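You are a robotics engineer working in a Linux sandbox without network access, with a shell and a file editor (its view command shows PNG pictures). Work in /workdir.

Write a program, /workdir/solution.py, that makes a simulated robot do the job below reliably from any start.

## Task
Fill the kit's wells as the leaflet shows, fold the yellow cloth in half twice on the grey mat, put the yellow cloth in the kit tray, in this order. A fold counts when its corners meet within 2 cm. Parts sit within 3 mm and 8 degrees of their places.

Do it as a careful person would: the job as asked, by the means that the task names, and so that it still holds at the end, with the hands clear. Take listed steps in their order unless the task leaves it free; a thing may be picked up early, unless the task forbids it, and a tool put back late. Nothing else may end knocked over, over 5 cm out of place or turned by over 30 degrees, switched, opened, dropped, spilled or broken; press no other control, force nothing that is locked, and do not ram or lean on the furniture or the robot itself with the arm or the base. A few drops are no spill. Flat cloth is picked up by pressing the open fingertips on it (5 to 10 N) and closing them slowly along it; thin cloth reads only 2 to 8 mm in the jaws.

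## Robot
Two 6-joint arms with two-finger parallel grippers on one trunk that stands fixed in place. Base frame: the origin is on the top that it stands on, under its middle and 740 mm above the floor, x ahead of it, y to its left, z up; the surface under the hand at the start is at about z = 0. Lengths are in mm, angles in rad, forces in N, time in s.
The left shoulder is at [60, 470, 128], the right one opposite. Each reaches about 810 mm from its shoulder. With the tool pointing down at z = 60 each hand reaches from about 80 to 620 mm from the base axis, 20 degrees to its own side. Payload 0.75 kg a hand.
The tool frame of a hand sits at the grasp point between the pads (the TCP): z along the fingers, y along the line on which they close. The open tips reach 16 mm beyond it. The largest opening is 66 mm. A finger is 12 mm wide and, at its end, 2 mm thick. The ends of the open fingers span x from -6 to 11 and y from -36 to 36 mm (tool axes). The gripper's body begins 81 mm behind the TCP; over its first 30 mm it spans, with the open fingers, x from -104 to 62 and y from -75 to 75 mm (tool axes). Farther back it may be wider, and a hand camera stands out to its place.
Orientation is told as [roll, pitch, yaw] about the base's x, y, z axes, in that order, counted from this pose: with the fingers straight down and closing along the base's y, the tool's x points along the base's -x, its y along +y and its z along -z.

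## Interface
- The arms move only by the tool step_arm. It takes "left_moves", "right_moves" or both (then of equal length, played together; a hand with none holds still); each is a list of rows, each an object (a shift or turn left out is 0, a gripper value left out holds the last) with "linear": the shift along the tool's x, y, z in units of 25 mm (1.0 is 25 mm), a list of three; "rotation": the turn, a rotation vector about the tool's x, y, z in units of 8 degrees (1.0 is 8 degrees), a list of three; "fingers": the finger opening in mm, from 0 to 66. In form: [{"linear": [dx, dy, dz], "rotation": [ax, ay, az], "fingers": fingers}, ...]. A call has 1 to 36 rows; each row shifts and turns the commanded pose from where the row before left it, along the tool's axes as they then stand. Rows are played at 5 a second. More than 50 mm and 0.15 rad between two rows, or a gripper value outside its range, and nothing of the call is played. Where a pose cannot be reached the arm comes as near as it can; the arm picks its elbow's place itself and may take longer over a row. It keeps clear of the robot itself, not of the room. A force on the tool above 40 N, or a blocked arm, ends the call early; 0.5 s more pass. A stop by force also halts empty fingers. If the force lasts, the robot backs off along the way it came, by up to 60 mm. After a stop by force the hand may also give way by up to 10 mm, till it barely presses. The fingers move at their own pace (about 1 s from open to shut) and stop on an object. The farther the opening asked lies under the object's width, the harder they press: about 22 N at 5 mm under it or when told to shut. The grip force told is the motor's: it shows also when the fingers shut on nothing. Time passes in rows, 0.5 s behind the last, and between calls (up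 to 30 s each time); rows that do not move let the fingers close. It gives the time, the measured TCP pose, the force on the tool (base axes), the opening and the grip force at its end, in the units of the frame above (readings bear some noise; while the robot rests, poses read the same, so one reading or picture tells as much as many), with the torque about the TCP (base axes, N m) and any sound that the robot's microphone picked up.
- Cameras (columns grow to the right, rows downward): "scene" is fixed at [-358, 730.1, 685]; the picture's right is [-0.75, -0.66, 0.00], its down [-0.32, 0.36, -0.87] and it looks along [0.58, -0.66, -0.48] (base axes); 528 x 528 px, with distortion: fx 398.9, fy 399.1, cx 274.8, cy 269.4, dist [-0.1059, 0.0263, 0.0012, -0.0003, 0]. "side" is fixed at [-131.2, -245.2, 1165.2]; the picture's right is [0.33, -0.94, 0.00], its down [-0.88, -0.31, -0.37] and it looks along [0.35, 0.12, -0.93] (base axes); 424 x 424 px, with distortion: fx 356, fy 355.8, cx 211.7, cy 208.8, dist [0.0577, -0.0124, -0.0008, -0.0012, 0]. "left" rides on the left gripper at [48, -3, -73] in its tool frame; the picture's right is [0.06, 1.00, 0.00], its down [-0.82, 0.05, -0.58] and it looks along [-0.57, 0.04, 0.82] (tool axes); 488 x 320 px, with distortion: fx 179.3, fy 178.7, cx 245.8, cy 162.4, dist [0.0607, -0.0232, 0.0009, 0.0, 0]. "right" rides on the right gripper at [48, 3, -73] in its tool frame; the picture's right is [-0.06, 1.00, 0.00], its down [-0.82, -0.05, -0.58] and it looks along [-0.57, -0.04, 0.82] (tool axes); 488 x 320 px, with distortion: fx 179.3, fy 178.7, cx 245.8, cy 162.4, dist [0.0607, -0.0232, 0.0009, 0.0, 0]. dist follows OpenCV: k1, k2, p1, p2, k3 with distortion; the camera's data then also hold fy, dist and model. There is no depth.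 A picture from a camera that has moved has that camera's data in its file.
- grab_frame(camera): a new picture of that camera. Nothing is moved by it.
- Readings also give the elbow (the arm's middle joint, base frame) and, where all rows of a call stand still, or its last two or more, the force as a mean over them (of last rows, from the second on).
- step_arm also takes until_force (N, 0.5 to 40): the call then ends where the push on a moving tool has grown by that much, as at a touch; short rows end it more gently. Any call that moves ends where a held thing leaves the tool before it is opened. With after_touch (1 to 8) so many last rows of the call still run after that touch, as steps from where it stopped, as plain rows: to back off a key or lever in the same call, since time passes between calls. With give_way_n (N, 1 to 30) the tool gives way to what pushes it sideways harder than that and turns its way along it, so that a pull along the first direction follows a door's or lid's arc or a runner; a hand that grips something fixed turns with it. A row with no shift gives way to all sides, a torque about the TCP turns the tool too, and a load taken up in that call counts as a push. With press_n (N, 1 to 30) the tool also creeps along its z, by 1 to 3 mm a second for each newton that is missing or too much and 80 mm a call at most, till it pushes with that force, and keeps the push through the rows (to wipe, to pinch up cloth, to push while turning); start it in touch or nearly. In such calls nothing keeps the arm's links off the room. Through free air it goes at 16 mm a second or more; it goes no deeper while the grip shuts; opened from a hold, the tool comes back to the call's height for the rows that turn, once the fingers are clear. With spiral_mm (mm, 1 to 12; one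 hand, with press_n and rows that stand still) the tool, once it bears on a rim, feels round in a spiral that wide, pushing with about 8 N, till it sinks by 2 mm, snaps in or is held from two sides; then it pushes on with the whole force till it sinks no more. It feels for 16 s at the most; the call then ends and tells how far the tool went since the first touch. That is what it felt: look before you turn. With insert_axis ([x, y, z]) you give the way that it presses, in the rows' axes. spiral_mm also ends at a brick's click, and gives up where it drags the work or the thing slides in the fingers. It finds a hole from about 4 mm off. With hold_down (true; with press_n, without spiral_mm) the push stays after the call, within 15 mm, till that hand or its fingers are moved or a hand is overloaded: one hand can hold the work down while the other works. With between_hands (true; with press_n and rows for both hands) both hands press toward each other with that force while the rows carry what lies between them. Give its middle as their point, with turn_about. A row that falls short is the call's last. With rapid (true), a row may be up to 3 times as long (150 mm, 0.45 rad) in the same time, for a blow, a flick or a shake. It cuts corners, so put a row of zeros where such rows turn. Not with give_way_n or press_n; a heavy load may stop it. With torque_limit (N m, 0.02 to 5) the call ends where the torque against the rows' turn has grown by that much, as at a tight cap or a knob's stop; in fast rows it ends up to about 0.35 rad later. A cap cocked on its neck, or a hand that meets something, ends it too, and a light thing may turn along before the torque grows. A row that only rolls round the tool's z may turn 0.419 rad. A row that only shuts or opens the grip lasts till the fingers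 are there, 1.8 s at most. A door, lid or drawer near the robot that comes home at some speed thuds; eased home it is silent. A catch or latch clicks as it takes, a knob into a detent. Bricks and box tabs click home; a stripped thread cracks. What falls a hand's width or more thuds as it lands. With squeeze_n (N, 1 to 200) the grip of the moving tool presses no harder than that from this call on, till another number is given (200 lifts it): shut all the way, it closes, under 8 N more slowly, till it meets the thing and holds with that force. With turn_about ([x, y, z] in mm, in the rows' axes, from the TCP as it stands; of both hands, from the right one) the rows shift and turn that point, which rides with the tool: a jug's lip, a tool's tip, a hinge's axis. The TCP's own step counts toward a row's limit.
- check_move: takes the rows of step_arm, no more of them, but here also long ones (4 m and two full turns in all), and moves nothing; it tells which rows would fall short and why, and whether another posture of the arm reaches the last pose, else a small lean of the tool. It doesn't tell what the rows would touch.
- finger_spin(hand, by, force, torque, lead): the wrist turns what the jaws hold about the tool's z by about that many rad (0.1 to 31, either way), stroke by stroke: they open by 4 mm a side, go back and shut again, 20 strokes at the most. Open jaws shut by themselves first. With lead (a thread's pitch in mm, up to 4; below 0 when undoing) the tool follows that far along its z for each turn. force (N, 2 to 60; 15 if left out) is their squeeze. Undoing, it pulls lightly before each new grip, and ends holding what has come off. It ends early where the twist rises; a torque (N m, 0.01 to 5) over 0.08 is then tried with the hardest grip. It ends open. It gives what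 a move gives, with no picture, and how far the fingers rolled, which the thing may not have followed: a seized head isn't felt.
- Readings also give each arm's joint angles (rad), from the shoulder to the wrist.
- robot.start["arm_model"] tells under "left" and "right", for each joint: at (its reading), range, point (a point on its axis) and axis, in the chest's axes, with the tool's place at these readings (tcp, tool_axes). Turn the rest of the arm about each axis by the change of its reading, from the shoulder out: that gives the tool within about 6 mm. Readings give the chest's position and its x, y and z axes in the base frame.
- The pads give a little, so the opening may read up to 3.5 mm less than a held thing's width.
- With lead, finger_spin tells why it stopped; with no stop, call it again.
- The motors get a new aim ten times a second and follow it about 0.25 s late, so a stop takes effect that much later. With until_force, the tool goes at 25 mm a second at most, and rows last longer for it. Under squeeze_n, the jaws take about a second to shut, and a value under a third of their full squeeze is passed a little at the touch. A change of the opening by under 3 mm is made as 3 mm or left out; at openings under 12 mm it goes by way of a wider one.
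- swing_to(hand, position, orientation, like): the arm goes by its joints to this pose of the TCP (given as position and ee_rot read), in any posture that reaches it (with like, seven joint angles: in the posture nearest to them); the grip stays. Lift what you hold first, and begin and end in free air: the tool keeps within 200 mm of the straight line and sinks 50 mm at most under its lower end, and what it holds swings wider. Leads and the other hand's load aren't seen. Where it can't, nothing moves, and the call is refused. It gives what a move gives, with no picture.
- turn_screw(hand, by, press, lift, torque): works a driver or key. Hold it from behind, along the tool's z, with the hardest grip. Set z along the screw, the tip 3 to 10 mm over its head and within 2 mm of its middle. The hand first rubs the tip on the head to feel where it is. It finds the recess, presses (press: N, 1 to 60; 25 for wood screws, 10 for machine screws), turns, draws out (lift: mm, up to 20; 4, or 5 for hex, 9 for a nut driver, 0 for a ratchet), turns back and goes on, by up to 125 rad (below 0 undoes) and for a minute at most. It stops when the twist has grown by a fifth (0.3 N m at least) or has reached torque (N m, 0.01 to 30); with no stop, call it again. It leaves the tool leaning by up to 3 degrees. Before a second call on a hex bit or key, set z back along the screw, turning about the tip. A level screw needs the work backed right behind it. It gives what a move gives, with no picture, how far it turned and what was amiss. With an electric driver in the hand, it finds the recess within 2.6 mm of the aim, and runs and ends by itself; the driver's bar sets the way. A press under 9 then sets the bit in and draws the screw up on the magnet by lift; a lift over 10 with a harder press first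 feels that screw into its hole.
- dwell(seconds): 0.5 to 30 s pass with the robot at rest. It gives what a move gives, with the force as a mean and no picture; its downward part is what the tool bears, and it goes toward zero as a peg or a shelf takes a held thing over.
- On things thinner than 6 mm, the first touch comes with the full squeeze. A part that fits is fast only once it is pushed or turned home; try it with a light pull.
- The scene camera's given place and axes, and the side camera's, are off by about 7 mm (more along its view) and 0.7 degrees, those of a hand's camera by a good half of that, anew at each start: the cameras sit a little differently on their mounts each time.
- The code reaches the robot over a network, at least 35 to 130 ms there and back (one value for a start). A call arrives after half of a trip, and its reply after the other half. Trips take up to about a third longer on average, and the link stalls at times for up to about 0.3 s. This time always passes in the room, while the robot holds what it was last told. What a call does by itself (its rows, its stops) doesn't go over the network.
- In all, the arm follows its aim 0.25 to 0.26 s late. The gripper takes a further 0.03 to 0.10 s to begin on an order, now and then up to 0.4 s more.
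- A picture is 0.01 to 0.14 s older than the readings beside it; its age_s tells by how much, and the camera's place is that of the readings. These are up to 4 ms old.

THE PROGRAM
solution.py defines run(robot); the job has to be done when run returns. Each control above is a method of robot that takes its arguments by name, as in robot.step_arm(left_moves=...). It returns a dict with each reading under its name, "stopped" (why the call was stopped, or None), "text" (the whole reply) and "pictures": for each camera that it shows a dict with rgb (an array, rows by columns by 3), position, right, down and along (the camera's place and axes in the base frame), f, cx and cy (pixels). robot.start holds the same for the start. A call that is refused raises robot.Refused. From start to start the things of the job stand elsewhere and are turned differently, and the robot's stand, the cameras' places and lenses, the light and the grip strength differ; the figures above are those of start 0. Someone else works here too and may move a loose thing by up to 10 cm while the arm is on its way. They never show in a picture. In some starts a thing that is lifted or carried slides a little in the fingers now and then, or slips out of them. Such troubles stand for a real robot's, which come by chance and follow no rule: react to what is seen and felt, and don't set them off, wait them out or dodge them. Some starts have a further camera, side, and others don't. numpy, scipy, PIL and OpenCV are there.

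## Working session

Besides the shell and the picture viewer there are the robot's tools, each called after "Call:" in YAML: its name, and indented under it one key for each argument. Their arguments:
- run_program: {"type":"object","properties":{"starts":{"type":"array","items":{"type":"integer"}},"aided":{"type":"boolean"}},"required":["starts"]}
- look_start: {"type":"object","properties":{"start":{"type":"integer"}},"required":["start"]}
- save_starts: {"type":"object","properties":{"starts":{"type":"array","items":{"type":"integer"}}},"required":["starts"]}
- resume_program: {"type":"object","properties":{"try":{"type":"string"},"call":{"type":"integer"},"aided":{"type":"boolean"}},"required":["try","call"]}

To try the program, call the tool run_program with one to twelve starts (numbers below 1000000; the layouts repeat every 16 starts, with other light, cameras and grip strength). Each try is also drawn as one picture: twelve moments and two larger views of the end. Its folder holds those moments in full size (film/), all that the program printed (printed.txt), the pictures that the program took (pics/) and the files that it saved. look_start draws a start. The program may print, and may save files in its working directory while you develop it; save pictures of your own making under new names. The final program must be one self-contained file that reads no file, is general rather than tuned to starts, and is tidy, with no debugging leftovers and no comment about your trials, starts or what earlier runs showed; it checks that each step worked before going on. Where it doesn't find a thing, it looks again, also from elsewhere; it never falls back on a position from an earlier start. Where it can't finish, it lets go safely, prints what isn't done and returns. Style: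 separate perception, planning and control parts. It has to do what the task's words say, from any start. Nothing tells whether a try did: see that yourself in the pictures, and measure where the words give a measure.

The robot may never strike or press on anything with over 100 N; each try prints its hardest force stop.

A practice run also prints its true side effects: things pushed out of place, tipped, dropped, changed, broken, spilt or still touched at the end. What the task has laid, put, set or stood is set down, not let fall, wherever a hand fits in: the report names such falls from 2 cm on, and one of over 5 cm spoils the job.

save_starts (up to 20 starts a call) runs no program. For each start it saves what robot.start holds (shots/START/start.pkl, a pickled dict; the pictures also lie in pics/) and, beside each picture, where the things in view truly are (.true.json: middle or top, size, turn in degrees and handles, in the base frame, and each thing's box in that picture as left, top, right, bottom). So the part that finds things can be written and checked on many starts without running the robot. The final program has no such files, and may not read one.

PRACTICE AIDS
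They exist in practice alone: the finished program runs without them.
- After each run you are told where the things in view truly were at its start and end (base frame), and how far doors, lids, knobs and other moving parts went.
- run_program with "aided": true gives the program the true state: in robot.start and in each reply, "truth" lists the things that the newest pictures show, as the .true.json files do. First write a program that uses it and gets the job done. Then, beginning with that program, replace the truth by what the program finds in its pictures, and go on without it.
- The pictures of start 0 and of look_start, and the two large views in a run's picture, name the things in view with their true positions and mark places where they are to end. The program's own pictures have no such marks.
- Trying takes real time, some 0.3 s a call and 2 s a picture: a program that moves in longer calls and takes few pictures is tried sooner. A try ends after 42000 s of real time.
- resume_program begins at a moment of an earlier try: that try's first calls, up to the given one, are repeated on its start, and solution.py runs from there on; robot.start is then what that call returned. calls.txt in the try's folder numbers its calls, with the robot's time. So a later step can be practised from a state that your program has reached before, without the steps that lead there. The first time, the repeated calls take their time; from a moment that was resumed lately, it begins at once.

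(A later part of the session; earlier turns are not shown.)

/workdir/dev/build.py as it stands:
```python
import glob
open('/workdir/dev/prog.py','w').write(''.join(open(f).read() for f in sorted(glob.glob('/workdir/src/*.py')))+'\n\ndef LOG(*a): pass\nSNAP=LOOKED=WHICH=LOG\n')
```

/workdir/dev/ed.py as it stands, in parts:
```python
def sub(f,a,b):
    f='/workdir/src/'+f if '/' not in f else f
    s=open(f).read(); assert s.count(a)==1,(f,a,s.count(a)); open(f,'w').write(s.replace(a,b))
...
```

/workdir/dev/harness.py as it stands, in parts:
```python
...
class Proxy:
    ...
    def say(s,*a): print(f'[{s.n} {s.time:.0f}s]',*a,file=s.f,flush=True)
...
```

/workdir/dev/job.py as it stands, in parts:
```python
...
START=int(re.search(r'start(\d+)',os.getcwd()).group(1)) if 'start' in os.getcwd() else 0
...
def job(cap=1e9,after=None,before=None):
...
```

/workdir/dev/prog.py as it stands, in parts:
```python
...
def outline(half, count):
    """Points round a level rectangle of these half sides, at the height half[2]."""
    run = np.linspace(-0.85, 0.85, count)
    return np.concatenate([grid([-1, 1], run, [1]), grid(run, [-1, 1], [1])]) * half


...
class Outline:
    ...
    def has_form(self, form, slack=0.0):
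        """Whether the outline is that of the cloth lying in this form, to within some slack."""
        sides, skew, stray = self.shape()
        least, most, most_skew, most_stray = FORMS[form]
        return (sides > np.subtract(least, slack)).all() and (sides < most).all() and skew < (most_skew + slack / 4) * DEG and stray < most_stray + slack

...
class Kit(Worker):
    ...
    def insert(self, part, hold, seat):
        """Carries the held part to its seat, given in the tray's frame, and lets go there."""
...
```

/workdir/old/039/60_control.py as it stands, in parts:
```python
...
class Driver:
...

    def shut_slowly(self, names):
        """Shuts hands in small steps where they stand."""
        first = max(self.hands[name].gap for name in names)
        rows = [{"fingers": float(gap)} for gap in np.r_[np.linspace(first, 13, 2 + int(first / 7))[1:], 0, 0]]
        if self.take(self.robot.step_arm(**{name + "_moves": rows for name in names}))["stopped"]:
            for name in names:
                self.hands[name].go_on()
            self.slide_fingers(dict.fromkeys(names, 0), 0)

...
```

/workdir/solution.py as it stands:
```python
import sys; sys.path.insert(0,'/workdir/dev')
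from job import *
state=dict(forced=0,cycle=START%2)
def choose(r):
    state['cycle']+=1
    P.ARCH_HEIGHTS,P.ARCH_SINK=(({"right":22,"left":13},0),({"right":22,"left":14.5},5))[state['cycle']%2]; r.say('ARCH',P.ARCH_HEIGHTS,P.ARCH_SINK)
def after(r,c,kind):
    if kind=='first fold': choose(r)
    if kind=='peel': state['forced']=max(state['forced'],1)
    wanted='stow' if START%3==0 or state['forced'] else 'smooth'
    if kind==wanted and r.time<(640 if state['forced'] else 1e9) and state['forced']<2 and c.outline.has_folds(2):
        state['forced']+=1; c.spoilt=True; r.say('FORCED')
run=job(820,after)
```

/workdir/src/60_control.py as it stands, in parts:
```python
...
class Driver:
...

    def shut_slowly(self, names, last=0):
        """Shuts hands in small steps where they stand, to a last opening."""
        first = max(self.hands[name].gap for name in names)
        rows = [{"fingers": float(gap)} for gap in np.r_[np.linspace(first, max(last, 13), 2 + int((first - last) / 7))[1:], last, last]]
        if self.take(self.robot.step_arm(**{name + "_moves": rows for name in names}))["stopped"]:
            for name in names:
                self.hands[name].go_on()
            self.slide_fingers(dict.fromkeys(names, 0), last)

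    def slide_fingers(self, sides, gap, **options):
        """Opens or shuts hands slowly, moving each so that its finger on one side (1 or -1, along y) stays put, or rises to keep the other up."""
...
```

```bash
cd /workdir && cat src/45_find_cloth.py src/80_job.py src/82_kit.py
```

```text
# ======================================================================================
# Perception: the cloth
# ======================================================================================

# The forms that the cloth takes in turn, and for each the least and the greatest lengths of its sides, its greatest skew in
# degrees and the greatest stray of its outline.
SHEET, STRIP, PACKET, NEAT_PACKET = range(4)
FORMS = {SHEET: (286, 312, 4, 10.5), STRIP: ([138, 138, 280, 280], [156, 156, 312, 312], 5, 14),
         PACKET: (128, 166, 7, 14), NEAT_PACKET: (134, 158.5, 4.7, 7)}


@dataclass(eq=False)
class Corner:
    """A corner of the cloth's outline: its tip, the way into it, how much it looks like one of the cloth's own, and its place on the outline."""
    tip: np.ndarray
    inward: np.ndarray
    merit: float
    place: int


class Outline:
    """The outline of the cloth within a square round a spot, each place as the views from most nearly above show it."""

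    def __init__(self, views, scene, spot, half, cell, height=1.5):
        self.origin, count = at_height(spot, height) - [half, half, 0], int(2 * half / cell)
        axis = (np.arange(count) + 0.5) * cell - 0.5
        points = self.origin + np.stack(np.meshgrid(axis, axis, [0]), -1)[:, :, 0]
        values, weights = [], []
        for view in views:
            pixels, sight = view.project(points).astype(np.float32), points - view.pose.p
            values.append(cv2.remap(view.yellowness, pixels, None, cv2.INTER_LINEAR))
            weights.append(view.lookup(view.hidden, pixels)[1] * (300 * sight[..., 2] / norm(sight) ** 2) ** 16)
        best = np.max(weights, 0)
        value = np.average(values, 0, np.array(weights) + 1e-30)
        value[(best == 0) | (abs(scene.leaflet.inverse()(points)) < LEAFLET_HALF + 9 * Z).all(-1)] = 0
        size = (int(count * cell),) * 2
        self.unseen = cv2.copyMakeBorder(cv2.resize(np.uint8(best == 0), size)[1:-1, 1:-1], 1, 1, 1, 1, cv2.BORDER_CONSTANT, value=1)
        sheen = (value > 0.18) & (abs(scene.mat.inverse()(points)) < MAT_HALF + [-8, -8, 99]).all(-1)
        value = np.maximum(value, 0.6 * cv2.erode(np.uint8(sheen), np.ones((3, 3)), iterations=int(4 / cell)))
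        mask = np.uint8(cv2.resize(value.astype(np.float32), size, interpolation=cv2.INTER_CUBIC) > 0.45)
        contours = cv2.findContours(mask, cv2.RETR_EXTERNAL, cv2.CHAIN_APPROX_NONE)[0]
        contour = max(contours, key=cv2.contourArea, default=np.zeros((1, 1, 2), np.int32))
        self.area = cv2.contourArea(contour)
        self.mask = cv2.drawContours(np.zeros_like(mask), [contour], 0, 1, -1)
        self.centre = self.origin * [1, 1, 0] + np.r_[np.argwhere(self.mask).mean(0)[::-1], 0]
        self.points = self.origin * [1, 1, 0] + self.evened(contour[::-1, 0])
        self.sure = self.at(cv2.dilate(self.unseen, np.ones((7, 7))), self.points) == 0

    @staticmethod
    def evened(contour):
        """Points 1 mm apart on a closed line of cells."""
        line = gaussian_filter1d(contour.astype(float), 1, axis=0, mode="wrap")
        line = np.r_[line, line[:1]]
        run = np.r_[0, np.cumsum(norm(np.diff(line, axis=0)))]
        steps = np.arange(0, max(run[-1], 1))
        return np.c_[np.interp(steps, run, line[:, 0]), np.interp(steps, run, line[:, 1]), 0 * steps]

    def at(self, image, points):
        cells = np.clip(np.rint(points - self.origin).astype(int), 0, len(image) - 1)
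        return image[cells[..., 1], cells[..., 0]]

    def along(self, place, steps):
        return self.points[(place + np.asarray(steps)) % len(self.points)]

    def corners(self):
        """The outline's outward corners, anticlockwise: the sharp ones, and those whose tip is tucked in."""
        places, found = np.arange(len(self.points)), []
        for step, corner_at in ((12, self.sharp_corner), (40, self.blunt_corner)):
            ahead, behind = (unit(self.along(places, sign * step) - self.points) for sign in (1, -1))
            opening = np.arctan2(np.cross(ahead, behind)[:, 2], (ahead * behind).sum(1)) % (2 * np.pi)
            sharpest = (opening == minimum_filter1d(opening, 7 + 2 * step, mode="wrap")) & (opening < 150 * DEG)
            found += map(corner_at, np.flatnonzero(sharpest & minimum_filter1d(self.sure, 31, mode="wrap")))
        kept = []
        for corner in sorted(found, key=lambda corner: -corner.merit):
            if all(norm(self.points[corner.place] - self.points[other.place]) > 28 for other in kept):
                kept.append(corner)
        return sorted(kept, key=lambda corner: corner.place)

    def outer_corners(self):
        """Four different corners that lie far out along the diagonals, anticlockwise from the near right one; the cloth's own go first."""
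        ways = heading((np.arange(4) - 1.5) * np.pi / 2)
        corners = self.corners() + [self.sharp_corner(place) for place in (self.points @ ways.T).argmax(0)]
        tips = np.array([corner.tip for corner in corners])
        merits = tips @ ways.T + [[50 * corner.merit] for corner in corners]
        fours = itertools.product(*np.argsort(-merits, 0)[:5].T)
        return [corners[index] for index in max(fours, key=lambda four: merits[four, range(4)].sum() - 1e3 * (pdist(tips[list(four)]) < 30).sum())]

    def arms_at(self, place, first, last):
        """The outline's two stretches on either side of a place: their middles and ways, the angle between them and how crooked they are."""
        arms = np.array([self.along(place, sign * np.arange(first, last)) for sign in (1, -1)])
        half = (last - first) // 2
        middles, ways = arms.mean(1), unit(arms[:, half:].mean(1) - arms[:, :half].mean(1))
        angle = np.arctan2(np.cross(*ways)[2], ways[0] @ ways[1]) % (2 * np.pi)
        return middles, ways, angle, abs(np.cross(arms - middles[:, None], ways[:, None])[..., 2]).mean()

    def sharp_corner(self, place):
        middles, ways, angle, crooked = self.arms_at(place, 4, 27)
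        blunt = abs(np.cross(self.points[place] - middles, ways)[:, 2]).mean()
        merit = np.exp(-((angle - 88 * DEG) / (30 * DEG)) ** 2 - (crooked / 0.8) ** 2 - (blunt / 3.5) ** 2)
        return Corner(self.points[place], unit(ways.sum(0)), merit, place)

    def blunt_corner(self, place):
        middles, ways, angle, crooked = self.arms_at(place, 30, 90)
        if abs(angle - 88 * DEG) > 45 * DEG:
            return self.sharp_corner(place)
        tip = middles[0] + ways[0] * np.cross(middles[1] - middles[0], ways[1])[2] / np.sin(angle)
        merit = 0.6 * np.exp(-((angle - 85 * DEG) / (30 * DEG)) ** 2 - (crooked / 2) ** 2 - (norm(self.points - tip).min() / 25) ** 2)
        return Corner(tip, unit(ways.sum(0)), merit, place) if merit > 0.1 else self.sharp_corner(place)

    def edge(self, first, second):
        """The outline from one corner on to another."""
        return np.r_[[first.tip], self.along(first.place, np.arange(30, (second.place - first.place) % len(self.points) - 29)), [second.tip]]

    def foothold(self, tip, inner, gap):
        """The place nearest to a corner at which both fingertips, open by gap along inner, stand on the cloth; None if there is none."""
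        axes = np.array([inner, np.cross(Z, inner)])
        steps = grid(np.arange(10, 75, 1.5), np.arange(-54, 55, 1.5))
        feet = np.r_[[(-gap / 2 - 7, 0)], grid([-gap / 2, gap / 2], [-13, 13])] @ axes
        steps = steps[self.at(self.mask, tip + steps[:, None] @ axes + feet).all(1)]
        return tip + steps[(abs(steps) @ [2.5, 1]).argmin()] @ axes if len(steps) else None

    def side_line(self, start, end):
        """The straight line, in homogeneous form, that fits the outline between two of its corners."""
        x, y, _ = placed(*start[:2], bearing(end - start)).inverse()(self.points).T
        near = self.points[(abs(y) < 25) & (x > 15) & (x < norm(end - start) - 15)]
        along_x, along_y, x, y = cv2.fitLine(np.float32(np.r_[near, [start, end]][:, :2]), cv2.DIST_HUBER, 0, 0.01, 0.001).ravel().astype(float)
        return np.cross([x, y, 1], [along_x, along_y, 0])

    def quad(self, way):
        """The points in which the lines of the four sides meet, anticlockwise, the first side running most nearly in this way."""
        turn = cv2.minAreaRect(self.points[:, :2].astype(np.float32))[2] * DEG
        tips = self.points[(self.points @ heading(turn + (np.arange(4) + 0.5) * np.pi / 2).T).argmax(0)]
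        lines = np.array([self.side_line(*ends) for ends in zip(tips, np.roll(tips, -1, 0))])
        meets = np.cross(np.roll(lines, 1, 0), lines)
        tips = np.nan_to_num(meets / (meets[:, 2:] + 1e-9)) * [1, 1, 0]
        return np.roll(tips, -(unit(np.roll(tips, -1, 0) - tips) @ way).argmax(), 0)

    def long_way(self, toward):
        """The way in which the quad's longer sides run, the one of the two that leads more toward another."""
        tips = self.quad(X)
        along = unit(max(tips[[1, 2]].sum(0) - tips[[0, 3]].sum(0), tips[[2, 3]].sum(0) - tips[[0, 1]].sum(0), key=norm))
        return along * np.sign(along @ toward)

    def shape(self):
        """The lengths of the quad's sides from the shortest up, how far its corners are from square, and how far the outline strays from it."""
        tips = self.quad(X)
        sides = np.roll(tips, -1, 0) - tips
        beyond = np.cross(self.points[:, None] - tips, unit(sides))[..., 2]
        return np.sort(norm(sides)), np.arcsin(abs((unit(sides) * np.roll(unit(sides), 1, 0)).sum(1)).max()), abs(beyond.max(1)).max()

    def has_form(self, form, slack=0.0):
        """Whether the outline is that of the cloth lying in this form, to within some slack."""
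        sides, skew, stray = self.shape()
        least, most, most_skew, most_stray = FORMS[form]
        return (sides > np.subtract(least, slack)).all() and (sides < most).all() and skew < (most_skew + slack / 4) * DEG and stray < most_stray + slack

    def lies_in_bay(self, tray):
        x, y, _ = tray.inverse()(self.points).T
        return -TRAY_RIM[0] < x.min() and x.max() < FOAM_FRONT + 8 and abs(y).max() < TRAY_RIM[1]

    def has_moved(self, view):
        """Whether a view shows bare table well inside the outline."""
        inside = np.argwhere(cv2.erode(self.mask, np.ones((21, 21)))[::4, ::4])[:, ::-1] * 4
        values, seen = view.lookup(view.yellowness, view.project(self.origin + np.c_[inside, np.zeros(len(inside))]))
        LOG("bare", seen.sum(), (values[seen] < 0.12).sum())
        return (values[seen] < 0.12).sum() > 25 + 0.03 * seen.sum()


# ======================================================================================
# The job: getting to know the table
# ======================================================================================

# Poses from which the hands look the table over, high above all on it: x, y, z, yaw and pitch in degrees.
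SURVEY = [{"left": (270, 300, 300, -30, 10), "right": (230, -270, 300, 0, 15)},
          {"left": (340, 330, 240, 10, 20), "right": (330, -400, 250, -10, 20)},
          {"left": (290, 260, 190, -50, -10), "right": (330, -330, 200, 55, 10)},
          {"left": (240, 230, 260, -90, 5), "right": (230, -290, 165, 90, 5)},
          {"left": (250, 240, 170, -150, 10), "right": (250, -170, 165, 115, 15)},
          {"left": (290, 200, 190, -115, -15), "right": (270, -100, 230, 60, 10)},
          {"left": (280, 70, 170, -95, -10), "right": (230, -230, 165, 30, 15)},
          {"left": (170, 70, 200, -60, -5), "right": (190, -300, 190, -15, -15)}]


def look_over(driver, rise):
    """Takes both hands through the survey's poses, raised by rise; gives their views and sets their cameras' mounts by them."""
    for name, arm in driver.arms.items():
        arm.errors = np.zeros_like(arm.errors)
        driver.synchronise(name)
    driver.move({name: Pose(at_height(hand.pose.p - 30 * X, max(hand.pose.p[2], 280)), hand.pose.R) for name, hand in driver.hands.items()},
                gaps=dict.fromkeys(driver.hands, FULL_GAP))
    views, mounts = [], {name: [] for name in driver.hands}
    for stop in SURVEY:
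        driver.move({name: tool_pose(spot[:3] + rise * Z, spot[3] * DEG, spot[4] * DEG) for name, spot in stop.items()}, rest=1)
        for name in stop:
            views.append(driver.look(name))
            mounts[name].append(driver.hands[name].read.inverse() * views[-1].read_pose)
    for name, arm in driver.arms.items():
        arm.mount = Pose(np.mean([m.p for m in mounts[name]], 0), Rotation.from_matrix([m.R for m in mounts[name]]).mean().as_matrix())
    for view in views:
        arm = driver.arms[view.hand]
        view.joints = arm.read_joints(view.read_pose * arm.mount.inverse())
    return views


def survey(driver):
    """Finds the things on the table and calibrates the arms on them; gives the scene and a rough outline of the cloth."""
    for rise in (0, 25, 50):
        views = look_over(driver, rise)
        scene = calibrate(driver.arms, views)
        if scene:
            found = {part: search_part(views, part, scene) for part in PARTS}
            LOG("parts", [pose and pose.p for pose in found.values()])
            scene.parts = {part: pose for part, pose in found.items() if pose}
            return scene, Outline(views, scene, scene.mat.p, 500, 4)
    raise Unfinished("the mat and the tray can't be made out")


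# ======================================================================================
# The job: filling the wells
# ======================================================================================

class Kit(Worker):
    """Puts the parts into their wells with the right hand."""

    def __init__(self, driver, scene):
        super().__init__(driver, scene, "right")

    def fill(self):
        self.driver.move({"left": PARKS["left"]})
        for part in PARTS:
            if part not in self.scene.parts:
                self.find(part, [])
        for part in PARTS:
            self.put_in(part)
        self.travel(PARKS["right"], FULL_GAP)

    def put_in(self, part):
        for _ in range(7):
            grasp, seat = plan_transfer(self.hand.arm, self.scene, part)
            hold = self.pick(part, grasp)
            if hold:
                origin, grasp = self.scene.parts[part], self.hand.goal
                try:
                    self.insert(part, hold, self.scene.tray.inverse() * seat)
                    self.scene.seated.append(part)
                    return
                except Hindered as reason:
                    LOG("HINDERED", part.name, reason, self.hand.gap)
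                    if self.hand.holds:
                        self.put_back(part, grasp)
                        self.scene.parts[part] = origin
            self.find(part, [at_height(self.scene.parts.pop(part).p, 0)])
        raise Unfinished(f"the {part.name} doesn't go into its well")

    def find(self, part, likely):
        """Looks for a part at the likely spots, then all over the table."""
        self.load = np.zeros((0, 3))
        self.move(Pose(at_height(self.hand.goal.p, max(self.hand.goal.p[2], 140)), self.hand.goal.R), speed=120)
        views = []
        for spots in filter(len, (likely, SEARCH_SPOTS[:2], SEARCH_SPOTS[2:])):
            views += self.look_round(spots, FULL_GAP)
            pose = search_part(views, part, self.scene)
            LOG("again", part.name, pose and pose.p)
            if pose:
                self.scene.parts[part] = pose
                return self.check_tray()
        raise Unfinished(f"the {part.name} isn't found standing anywhere")

    def check_tray(self):
        """Looks whether the tray is where it was, and else finds it anew."""
        self.travel(PARKS["right"], FULL_GAP)
        views, known = [self.driver.look("right")], self.scene.tray
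        tray = fit_tray([without_parts(views[0], self.scene)], known)
        if tray and norm(tray.p - known.p) < 4:
            return
        self.driver.swing(self.scene, "left", PARKS["left"], FULL_GAP)
        for spots in ([known.p], SEARCH_SPOTS[:3], SEARCH_SPOTS[3:]):
            views += self.look_round(spots, FULL_GAP)
            guess = find_tray(views)
            tray = fit_tray(sorted(views, key=lambda view: norm(view.pose.p - guess.p))[:3], guess, spread=15)
            if tray:
                self.scene.set_tray(tray)
                return self.travel(PARKS["right"], FULL_GAP)
        raise Unfinished("the tray can't be found")

    def aim_at(self, part, grasp):
        """Looks at the part, and gives the grasp moved to where it stands; None if it is gone."""
        pose = fit_resting_part([self.driver.look("right")], part, self.scene.parts[part])
        if pose is None:
            return None
        shift, self.scene.parts[part] = pose.p - self.scene.parts[part].p, pose
        LOG("aim", part.name, shift)
        return grasp.shifted(shift)

    def pick(self, part, grasp):
        """Grasps a standing part; gives its pose in the tool frame, or None."""
        self.travel(grasp.shifted((part.height - part.grip_height + 20) * Z), open_gap(part))
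        grasp = self.aim_at(part, grasp)
        if grasp is None:
            return None
        self.driver.settle({"right": grasp.shifted((self.hand.goal.p[2] - grasp.p[2]) * Z)}, tolerance=2.5)
        if self.move(grasp, speed=70):
            return None
        grasp = self.aim_at(part, grasp)
        if grasp is None:
            return None
        self.driver.settle({"right": grasp}, tolerance=1.1)
        hold = self.hand.pose.inverse() * Pose(self.scene.parts[part].p, rotation(grasp.facing * Z))
        self.driver.grip({"right": 0})
        LOG("gripped", self.hand.gap, hold(part.grip_height * Z))
        if abs(self.hand.gap + 3 - 2 * part.radius_at(part.grip_height)) > 9:
            self.driver.grip({"right": open_gap(part)})
            return None
        return hold.shifted(-hold(part.grip_height * Z)[1] * Y)

    def put_back(self, part, grasp):
        """Stands the held part where it was taken, feeling for the table since it may have slid in the fingers."""
        slide = (part.height - part.grip_height) * Z
        if norm((self.hand.goal.p - grasp.p)[:2]) > 25:
            self.load = np.r_[self.load, self.load - slide @ grasp.R]
            self.travel(grasp.shifted(slide), without=[part])
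        for _ in range(2):
            self.move(grasp, speed=22, until_force=6)
        self.driver.grip({"right": open_gap(part)})

    def insert(self, part, hold, seat):
        """Carries the held part to its seat, given in the tray's frame, and lets go there."""
        scene, hand = self.scene, self.hand
        above = seat.shifted((FOAM_TOP + 13 - TRAY_FLOOR) * Z)
        lookout = above.shifted(-66 * X * (part.mark == "black"))
        self.load = hold(part.rings(np.linspace(0, part.height, 6)))
        route = lowest_route(hand.arm, scene, hand.goal.shifted(8 * Z), scene.tray * above * hold.inverse(),
                             np.r_[hand_points(hand.gap), self.load], 10, [part])
        stopped = self.move(route[0], speed=60) or self.move(route[1:] + [scene.tray * lookout * hold.inverse()], speed=130)
        for _ in range(8):
            scene.parts[part] = hand.pose * hold
            if stopped not in (None, OUT_OF_REACH) or not hand.holds:
                raise Hindered("the part has slipped or met something")
            hold = self.line_up(part, hold, above)
            self.lower(scene.tray * seat * hold.inverse())
            foot = (scene.tray * seat).inverse()((hand.pose * hold).p)
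            LOG("down", foot, hand.force, hand.gap)
            if foot[2] < 11:
                return self.release(part, scene.tray * seat)
            stopped = self.move([scene.tray * pose * hold.inverse() for pose in (above, lookout)], speed=40)
        raise Hindered("the part jams")

    def line_up(self, part, hold, above):
        """Measures the held part and the tray, and sets the part's foot over its well; gives how it is held."""
        view = self.driver.look("right")
        seen = fit_held_part(view, part, self.hand.pose, hold)
        if seen is None:
            raise Hindered("the part isn't seen in the fingers")
        LOG("held", seen.p - hold.p, rotation_vector(seen.R @ hold.R.T) / DEG, self.hand.gap)
        self.scene.parts[part] = self.hand.pose * seen
        tray = fit_tray([without_parts(view, self.scene)], self.scene.tray)
        if tray is None:
            raise Hindered("the tray isn't where it was")
        self.scene.set_tray(tray)
        goal = tray * above * seen.inverse()
        if norm(goal.p - self.hand.pose.p) > 4:
            self.move(goal, speed=70)
        self.driver.settle({"right": goal}, seen.p, 1.2, 2)
        LOG("lined", self.hand.pose(seen.p) - goal(seen.p))
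        return seen

    def lower(self, seated):
        """Lowers the held part into its well, in steps that are each aimed anew till it is at the rim."""
        rim = FOAM_TOP - TRAY_FLOOR
        for height in (rim + 8, rim + 4):
            self.hand.accept()
            self.move(seated.shifted(height * Z), speed=20)
        self.hand.accept()
        self.move([seated.shifted((rim + 1) * Z), seated.shifted(-6 * Z)], speed=22, until_force=5)

    def release(self, part, seat):
        """Lets go of a part in its well, and looks whether it stands there."""
        self.driver.grip({"right": release_gap(part)})
        self.load = np.zeros((0, 3))
        self.scene.parts[part] = seat
        self.move(self.hand.goal.shifted((part.height - part.grip_height + 22) * Z), speed=100)
        if not (is_seen_at([self.driver.look("right")], part, seat) or is_seen_at(self.look_round([at_height(seat.p, 0)], FULL_GAP), part, seat)):
            raise Hindered("the part isn't seen in its well")
```

```bash
cd /workdir
python3 - <<'E'
import sys; sys.path.insert(0,'dev')
from ed import *
sub('src/60_control.py','''    def shut_slowly(self, names, last=0):
        """Shuts hands in small steps where they stand, to a last opening."""
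        first = max(self.hands[name].gap for name in names)
        rows = [{"fingers": float(gap)} for gap in np.r_[np.linspace(first, max(last, 13), 2 + int((first - last) / 7))[1:], last, last]]''','''    def shut_slowly(self, names):
        """Shuts hands in small steps where they stand."""
        first = max(self.hands[name].gap for name in names)
        rows = [{"fingers": float(gap)} for gap in np.r_[np.linspace(first, 13, 2 + int(first / 7))[1:], 0, 0]]''')
sub('src/60_control.py','self.slide_fingers(dict.fromkeys(names, 0), last)','self.slide_fingers(dict.fromkeys(names, 0), 0)')
E
cat dev/ed.py; grep -n "shut_slowly" src/*.py; python3 dev/build.py; cat dev/dryjob.py; cat dev/mock.py
```

```text
def sub(f,a,b):
    f='/workdir/src/'+f if '/' not in f else f
    s=open(f).read(); assert s.count(a)==1,(f,a,s.count(a)); open(f,'w').write(s.replace(a,b))
def block(f,start,end,new):
    f='/workdir/src/'+f if '/' not in f else f
    s=open(f).read(); a=s.index(start); b=s.index(end,a+1) if end else len(s); open(f,'w').write(s[:a]+new+s[b:])
src/60_control.py:192:    def shut_slowly(self, names):
src/65_grips.py:78:        self.driver.shut_slowly(sweeps)
src/65_grips.py:86:            self.driver.shut_slowly(names)
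src/65_grips.py:107:        self.driver.shut_slowly(["left"])
"""dryjob.py START: solution.py under its harness on the mock, with made-up outlines"""
import sys,os,json,glob; sys.path.insert(0,'/workdir/dev')
N=int(sys.argv[1]); os.makedirs(f'/tmp/dry_start{N}',exist_ok=True); os.chdir(f'/tmp/dry_start{N}')
from mock import *
k=N%16; arms,sc=pickle.load(open('/workdir/dev/scenes.pkl','rb'))[2]; sc.parts={p:sc.tray*p.well for p in PARTS}; sc.seated=list(PARTS)
start=pickle.load(open(f'/workdir/shots/2/start.pkl','rb'))
start['truth']=[t for f in glob.glob(f'/workdir/shots/2/pics/*.true.json') for t in (lambda j: j if isinstance(j,list) else j.get('things',j.get('truth')))(json.load(open(f)))]
sq=ClothPlanner(arms,sc).square; flat=outline_of(sq*Pose([-25,-20,0])*placed(0,0,.3),148,148)
strip=outline_of(STRIP_PLACES[0]*Pose(-54*X),74,148); packet=outline_of(PACKET_PLACES[0]*Pose(-60*X),72,74)
heap=outline_of(sq*Pose([-75,-70,0]),70,70); after=dict(pull=flat,peel=outline_of(placed(297,304,80*DEG),148,76),shift=outline_of(placed(230,140,64*DEG),148,76),smooth=outline_of(gate_of(sc)*Pose([-115,-10,0]),74,74),stow=outline_of(sc.tray*Pose(-32*X),74,74)); after.update({'first fold':strip,'second fold':packet})
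def survey(d):
    for n,h in d.hands.items(): h.arm=d.arms[n]=arms[n]
    d.move(PARKS); return sc,heap
last=[heap]; make0=Cloth.make
def make(c,m): make0(c,m); last[0]=after.get(m.kind,flat)
Cloth.make=make; P.survey=survey; Kit.fill=Kit.check_tray=lambda k: None; P.Outline=lambda *a: copy.copy(last[0])
g={}; exec(open('/workdir/solution.py').read(),g); g['run'](Mock(start))
print(''.join(l[:170].rstrip()+'\n' for l in open('log.txt') if not any(w in l for w in ('touch','PULL','pinched'))))
"""kinematic stand-in for the robot, to find exceptions without a sim"""
import sys,pickle,copy; sys.path.insert(0,'/workdir/dev')
import numpy as np
import prog as P
from prog import *
class Mock:
    class Refused(Exception): pass
    def __init__(s,start):
        s.start=start; s.t=0; s.pose={}; s.gap={}; s.mount={}
        for n in ('left','right'):
            r,p,y=start[n+'_ee_rot']; s.pose[n]=tool_pose(start[n+'_position'],y,p,r); s.gap[n]=66.; s.mount[n]=s.pose[n].inverse()*View(start['pictures'][n]).read_pose
    def reply(s):
        d=dict(time=s.t,stopped=None,text='')
        for n,p in s.pose.items():
            d.update({n+'_position':p.p.tolist(),n+'_ee_rot':Rotation.from_matrix(p.R@POINTING_DOWN).as_euler('xyz').tolist(),n+'_finger_gap':max(s.gap[n],5.),n+'_wrist_force':[0,0,0],n+'_gripper_force':30*(s.gap[n]<5)})
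        return d
    def step_arm(s,**kw):
        for n in s.pose:
            rows=kw.get(n+'_moves',[]); assert len(rows)<=36
            for row in rows:
                l,a=np.array(row.get('linear',[0,0,0.]))*25,np.array(row.get('rotation',[0,0,0.]))*8*DEG; assert norm(l)<=50 and norm(a)<=.15
                s.pose[n]=s.pose[n]*Pose(l,rotation(a)); s.gap[n]=row.get('fingers',s.gap[n])
        s.t+=.5+.2*max(len(kw.get(n+'_moves',[])) for n in s.pose); return s.reply()
    def swing_to(s,hand,position,orientation): s.pose[hand]=tool_pose(position,*orientation[::-1]); return s.reply()
    def dwell(s,seconds): return s.reply()
    def grab_frame(s,camera):
        pic=dict(s.start['pictures'][camera])
        if camera in s.pose:
            c=s.pose[camera]*s.mount[camera]; pic.update(position=c.p.tolist(),right=c.R[:,0].tolist(),down=c.R[:,1].tolist(),along=c.R[:,2].tolist())
        return dict(s.reply(),pictures={camera:pic})
def outline_of(pose,hx,hy):
    o=Outline.__new__(Outline); o.origin=at_height(pose.p,1.5)-[400,400,0]; tips=pose([[-hx,-hy,0],[hx,-hy,0],[hx,hy,0],[-hx,hy,0]])
    o.mask=cv2.fillPoly(np.zeros((800,800),np.uint8),[np.int32(np.rint((tips-o.origin)[:,:2]))],1); c=cv2.findContours(o.mask,cv2.RETR_EXTERNAL,cv2.CHAIN_APPROX_NONE)[0][0]
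    o.area=cv2.contourArea(c); o.centre=pose.p; o.points=o.origin*[1,1,0]+o.evened(c[::-1,0]); o.sure=np.ones(len(o.points),bool); o.has_moved=lambda v: False
    return o
```

```bash
cd /workdir && cat > exps/041.py <<'E'
import sys; sys.path.insert(0,'/workdir/dev')
from job import *
state=dict(forced=0)
def before(r):
    P.CLASP_REACH,P.SMOOTHING_HEIGHT=(128,131,134)[START%3],(55,70)[START%2]; r.say('PARAM',P.CLASP_REACH,P.SMOOTHING_HEIGHT)
def after(r,c,kind):
    if kind=='peel': state['forced']=1
    wanted='smooth' if START%12<4 else 'stow'
    if kind==wanted and r.time<600 and not state['forced'] and c.outline.has_form(c.form):
        state['forced']=1; c.spoilt=True; r.say('FORCED')
run=job(860,after,before)
E
cp exps/041.py solution.py; for n in 168 163; do python3 dev/dryjob.py $n 2>&1 | cut -c1-130 | grep -vE "stands|skim|pinch|clasp down|land" | tail -50; done; cat /tmp/t.py | head -30
```

```text
Done: the wells are filled, and the cloth is folded twice and lies in the tray.
[0 0s] PARAM 128 55
[9 8s] LOOK none 4 [[143, 136, 5], [208, 82, 1], [188, 31, 9], [273, 187, 1]] [56, 85, 115, 123, 140, 178] 0.26 63.0 | seen 22 [14
[9 8s] MOVE pull -4 {'left': (array([231.2, 151.2,   0.1]), array([   0.,    0., -100.]), array([   0.,    0., -100.]))}
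[25 28s] LOOK pull 4 [[143, 136, 5], [208, 82, 1], [188, 31, 9], [273, 187, 1]] [56, 85, 115, 123, 140, 178] 0.26 63.0 | seen 97 [
[25 28s] MOVE first fold -55 {'right': (array([262.6,  22.6,   0.1]), array([   0.,    0., -100.]), array([   0.,    0., -100.])),
[55 75s] RESULT first fold pairs [56, 85, 115, 123, 140, 178] C [[-118, -21, 5], [-34, -25, 1], [-19, -78, 9], [-44, 98, 1]] 63.0 
[55 75s] MOVE second fold -95 {'right': (array([254.6,  78.3,   0.7]), array([-10.,   7., -99.]), array([-19.,  15., -97.])), 'lef
[89 126s] RESULT second fold pairs [56, 85, 115, 123, 140, 178] C [[-38, -81, 5], [-35, 4, 1], [18, 19, 9], [-158, -9, 1]] 63.0 | 
[89 126s] MOVE smooth -6 {'right': (array([172.5,  46.3,   5.7]), array([ 10.,  -7., -99.]), array([ 11.,  -6., -99.]))}
[118 155s] RESULT smooth pairs [56, 85, 115, 123, 140, 178] C [[-133, -75, 5], [-118, 8, 1], [-62, 15, 9], [-240, 15, 1]] 63.0 | s
[118 155s] FORCED
[118 155s] MOVE peel -5 {'left': (array([189. ,  63.5,   7.6]), array([   0.,    0., -100.]), array([   0.,    0., -100.]))}
[148 184s] LOOK peel 4 [[143, 136, 5], [208, 82, 1], [188, 31, 9], [273, 187, 1]] [56, 85, 115, 123, 140, 178] 0.26 63.0 | seen 50
[148 184s] MOVE spread near -77 {'right': (array([235.5, 190.3,   7.9]), array([  8.,  46., -88.]), array([-31.,   0., -95.])), 'l
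[166 208s] HINDERED a hand has caught more than the top layer
[175 218s] LOOK none 4 [[143, 136, 5], [208, 82, 1], [188, 31, 9], [273, 187, 1]] [56, 85, 115, 123, 140, 178] 0.26 63.0 | seen 50
[175 218s] MOVE spread near -65 {'left': (array([280.6, 443.5,   5.6]), array([   0.,    0., -100.]), array([  0.,  36., -93.])), 
[193 240s] HINDERED a hand has caught more than the top layer
[202 248s] LOOK none 4 [[143, 136, 5], [208, 82, 1], [188, 31, 9], [273, 187, 1]] [56, 85, 115, 123, 140, 178] 0.26 63.0 | seen 50
[202 248s] MOVE shift -2 {'left': (array([248.9, 186.7,   0.1]), array([   0.,    0., -100.]), array([   0.,    0., -100.]))}
[218 266s] LOOK shift 4 [[143, 136, 5], [208, 82, 1], [188, 31, 9], [273, 187, 1]] [56, 85, 115, 123, 140, 178] 0.26 63.0 | seen 5
[218 266s] MOVE spread near -57 {'right': (array([140.3,  47.7,   5.6]), array([   0.,    0., -100.]), array([   0.,    0., -100.]
[229 286s] HINDERED a hand has caught more than the top layer
[238 297s] LOOK none 4 [[143, 136, 5], [208, 82, 1], [188, 31, 9], [273, 187, 1]] [56, 85, 115, 123, 140, 178] 0.26 63.0 | seen 50
[238 297s] MOVE spread near -58 {'right': (array([146.4,  60.3,   5.6]), array([   0.,    0., -100.]), array([  0.,  12., -99.])),
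[249 318s] HINDERED a hand has caught more than the top layer
[258 329s] LOOK none 4 [[143, 136, 5], [208, 82, 1], [188, 31, 9], [273, 187, 1]] [56, 85, 115, 123, 140, 178] 0.26 63.0 | seen 50
[258 329s] MOVE spread near -51 {'left': (array([253. , 278.3,   5.6]), array([   0.,    0., -100.]), array([  0.,  36., -93.])), 
[269 348s] HINDERED a hand has caught more than the top layer
[278 355s] LOOK none 4 [[143, 136, 5], [208, 82, 1], [188, 31, 9], [273, 187, 1]] [56, 85, 115, 123, 140, 178] 0.26 63.0 | seen 50
[278 355s] MOVE pull -12 {'left': (array([233.6, 287.6,   1.9]), array([ -0.,  36., -93.]), array([ -0.,  36., -93.]))}
[294 373s] LOOK pull 4 [[143, 136, 5], [208, 82, 1], [188, 31, 9], [273, 187, 1]] [56, 85, 115, 123, 140, 178] 0.26 63.0 | seen 97
[294 373s] MOVE first fold -55 {'right': (array([262.6,  22.6,   0.1]), array([   0.,    0., -100.]), array([   0.,    0., -100.])
[320 415s] RESULT first fold pairs [56, 85, 115, 123, 140, 178] C [[-118, -21, 5], [-34, -25, 1], [-19, -78, 9], [-44, 98, 1]] 63.
[320 415s] MOVE second fold -95 {'right': (array([254.6,  78.3,   0.7]), array([-10.,   7., -99.]), array([-19.,  15., -97.])), 'l
[354 467s] RESULT second fold pairs [56, 85, 115, 123, 140, 178] C [[-38, -81, 5], [-35, 4, 1], [18, 19, 9], [-158, -9, 1]] 63.0 |
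[354 467s] MOVE smooth -6 {'right': (array([172.5,  46.3,   5.7]), array([ 10.,  -7., -99.]), array([ 11.,  -6., -99.]))}
[383 495s] RESULT smooth pairs [56, 85, 115, 123, 140, 178] C [[-133, -75, 5], [-118, 8, 1], [-62, 15, 9], [-240, 15, 1]] 63.0 | s
[383 495s] MOVE stow -20 {'right': (array([138.4, -28.5,   5.7]), array([ 11.,  -6., -99.]), array([   0.,    0., -100.]))}
[409 522s] RESULT stow pairs [56, 85, 115, 123, 140, 178] C [[-412, 89, 5], [-353, 150, 1], [-303, 125, 9], [-451, 224, 1]] 63.0 |
[409 522s] PRINT Done: the wells are filled, and the cloth is folded twice and lies in the tray.
[409 522s] real 29

Done: the wells are filled, and the cloth is folded twice and lies in the tray.
[0 0s] PARAM 131 70
[9 8s] LOOK none 4 [[143, 136, 5], [208, 82, 1], [188, 31, 9], [273, 187, 1]] [56, 85, 115, 123, 140, 178] 0.26 63.0 | seen 22 [14
[9 8s] MOVE pull -4 {'left': (array([231.2, 151.2,   0.1]), array([   0.,    0., -100.]), array([   0.,    0., -100.]))}
[25 28s] LOOK pull 4 [[143, 136, 5], [208, 82, 1], [188, 31, 9], [273, 187, 1]] [56, 85, 115, 123, 140, 178] 0.26 63.0 | seen 97 [
[25 28s] MOVE first fold -55 {'right': (array([262.6,  22.6,   0.1]), array([   0.,    0., -100.]), array([   0.,    0., -100.])),
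[55 75s] RESULT first fold pairs [56, 85, 115, 123, 140, 178] C [[-118, -21, 5], [-34, -25, 1], [-19, -78, 9], [-44, 98, 1]] 63.0 
[55 75s] MOVE second fold -95 {'right': (array([254.6,  78.3,   0.7]), array([-10.,   7., -99.]), array([-19.,  15., -97.])), 'lef
[89 126s] RESULT second fold pairs [56, 85, 115, 123, 140, 178] C [[-38, -81, 5], [-35, 4, 1], [18, 19, 9], [-158, -9, 1]] 63.0 | 
[89 126s] MOVE smooth -6 {'right': (array([170.7,  43.9,   5.1]), array([   0.,    0., -100.]), array([ 11.,  -6., -99.]))}
[118 155s] RESULT smooth pairs [56, 85, 115, 123, 140, 178] C [[-133, -75, 5], [-118, 8, 1], [-62, 15, 9], [-240, 15, 1]] 63.0 | s
[118 155s] MOVE stow -21 {'right': (array([137. , -31.1,   5.7]), array([ 11.,  -6., -99.]), array([   0.,    0., -100.]))}
[144 182s] RESULT stow pairs [56, 85, 115, 123, 140, 178] C [[-412, 89, 5], [-353, 150, 1], [-303, 125, 9], [-451, 224, 1]] 63.0 |
[144 182s] FORCED
[144 182s] MOVE peel -20 {'right': (array([  91.2, -188.1,   11.6]), array([   0.,    0., -100.]), array([ 15.,  27., -95.]))}
[168 213s] LOOK peel 4 [[143, 136, 5], [208, 82, 1], [188, 31, 9], [273, 187, 1]] [56, 85, 115, 123, 140, 178] 0.26 63.0 | seen 50
[168 213s] MOVE spread near -77 {'right': (array([235.5, 190.3,   7.9]), array([  8.,  46., -88.]), array([-31.,   0., -95.])), 'l
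[186 238s] HINDERED a hand has caught more than the top layer
[195 248s] LOOK none 4 [[143, 136, 5], [208, 82, 1], [188, 31, 9], [273, 187, 1]] [56, 85, 115, 123, 140, 178] 0.26 63.0 | seen 50
[195 248s] MOVE spread near -65 {'left': (array([280.6, 443.5,   5.6]), array([   0.,    0., -100.]), array([  0.,  36., -93.])), 
[213 270s] HINDERED a hand has caught more than the top layer
[222 278s] LOOK none 4 [[143, 136, 5], [208, 82, 1], [188, 31, 9], [273, 187, 1]] [56, 85, 115, 123, 140, 178] 0.26 63.0 | seen 50
[222 278s] MOVE shift -2 {'left': (array([248.9, 186.7,   0.1]), array([   0.,    0., -100.]), array([   0.,    0., -100.]))}
[238 295s] LOOK shift 4 [[143, 136, 5], [208, 82, 1], [188, 31, 9], [273, 187, 1]] [56, 85, 115, 123, 140, 178] 0.26 63.0 | seen 5
[238 295s] MOVE spread near -57 {'right': (array([140.3,  47.7,   5.6]), array([   0.,    0., -100.]), array([   0.,    0., -100.]
[249 315s] HINDERED a hand has caught more than the top layer
[258 327s] LOOK none 4 [[143, 136, 5], [208, 82, 1], [188, 31, 9], [273, 187, 1]] [56, 85, 115, 123, 140, 178] 0.26 63.0 | seen 50
[258 327s] MOVE spread near -58 {'right': (array([146.4,  60.3,   5.6]), array([   0.,    0., -100.]), array([  0.,  12., -99.])),
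[269 347s] HINDERED a hand has caught more than the top layer
[278 359s] LOOK none 4 [[143, 136, 5], [208, 82, 1], [188, 31, 9], [273, 187, 1]] [56, 85, 115, 123, 140, 178] 0.26 63.0 | seen 50
[278 359s] MOVE spread near -51 {'left': (array([253. , 278.3,   5.6]), array([   0.,    0., -100.]), array([  0.,  36., -93.])), 
[289 377s] HINDERED a hand has caught more than the top layer
[298 385s] LOOK none 4 [[143, 136, 5], [208, 82, 1], [188, 31, 9], [273, 187, 1]] [56, 85, 115, 123, 140, 178] 0.26 63.0 | seen 50
[298 385s] MOVE pull -12 {'left': (array([233.6, 287.6,   1.9]), array([ -0.,  36., -93.]), array([ -0.,  36., -93.]))}
[314 403s] LOOK pull 4 [[143, 136, 5], [208, 82, 1], [188, 31, 9], [273, 187, 1]] [56, 85, 115, 123, 140, 178] 0.26 63.0 | seen 97
[314 403s] MOVE first fold -55 {'right': (array([262.6,  22.6,   0.1]), array([   0.,    0., -100.]), array([   0.,    0., -100.])
[340 445s] RESULT first fold pairs [56, 85, 115, 123, 140, 178] C [[-118, -21, 5], [-34, -25, 1], [-19, -78, 9], [-44, 98, 1]] 63.
[340 445s] MOVE second fold -95 {'right': (array([254.6,  78.3,   0.7]), array([-10.,   7., -99.]), array([-19.,  15., -97.])), 'l
[374 496s] RESULT second fold pairs [56, 85, 115, 123, 140, 178] C [[-38, -81, 5], [-35, 4, 1], [18, 19, 9], [-158, -9, 1]] 63.0 |
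[374 496s] MOVE smooth -6 {'right': (array([170.7,  43.9,   5.1]), array([   0.,    0., -100.]), array([ 11.,  -6., -99.]))}
[403 524s] RESULT smooth pairs [56, 85, 115, 123, 140, 178] C [[-133, -75, 5], [-118, 8, 1], [-62, 15, 9], [-240, 15, 1]] 63.0 | s
[403 524s] MOVE stow -21 {'right': (array([137. , -31.1,   5.7]), array([ 11.,  -6., -99.]), array([   0.,    0., -100.]))}
[429 552s] RESULT stow pairs [56, 85, 115, 123, 140, 178] C [[-412, 89, 5], [-353, 150, 1], [-303, 125, 9], [-451, 224, 1]] 63.0 |
[429 552s] PRINT Done: the wells are filled, and the cloth is folded twice and lies in the tray.
[429 552s] real 30

import sys; sys.path.insert(0,'/workdir/dev')
from mock import *
import time
np.set_printoptions(precision=0,suppress=True,linewidth=200)
S=pickle.load(open('/workdir/dev/scenes.pkl','rb')); print(len(S),type(S))
def show(tag,gen):
    t=time.time(); m=next(iter(gen),None)
    print('  ',tag,None if m is None else (m.kind,round(merit_of(m.sweeps)),{n:(s.poses[0](TIP),np.round(s.poses[0].R[:,2]*100),s.poses[-1](TIP),np.round(s.poses[-1].R[:,2]*100)) for n,s in m.sweeps.items()}).__repr__().replace('array',''),round(time.time()-t,1)); return m
for k in map(int,sys.argv[1:]):
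    arms,sc=S[k]; sc.parts={p:sc.tray*p.well for p in PARTS}; sc.seated=list(PARTS); pl=ClothPlanner(arms,sc); g=gate_of(sc)
    print(k,'gate',g.p,round(bearing(g.R[:,0])/DEG),'leaflet',sc.leaflet.p)
    packet=outline_of(PACKET_PLACES[0]*Pose(-48*X),75,74)
    m=show('smooth',pl.smoothings(packet)); a,b=[m.sweeps['right'].poses[i](TIP) for i in (-2,-1)]
    p2=outline_of(placed(*b[:2],bearing(b-a))*Pose(-62*X),74,74)
    show('stow',pl.stows(p2)); show('peel',pl.peels(packet)); show('peel2',pl.peels(p2)); show('peel tray',pl.peels(outline_of(sc.tray*Pose([-32,0,0]),74,74)))
    show('open',pl.openings(outline_of(STRIP_PLACES[0]*Pose(-54*X),74,148)))
    for x,y,h in ((297,304,80),(260,250,85),(230,140,64),(230,140,80),(200,70,60)):
        show(f'open {x} {y} {h}',pl.next_moves(outline_of(placed(x,y,h*DEG),148,76),1,True,['peel'],[np.zeros(3)]))
```

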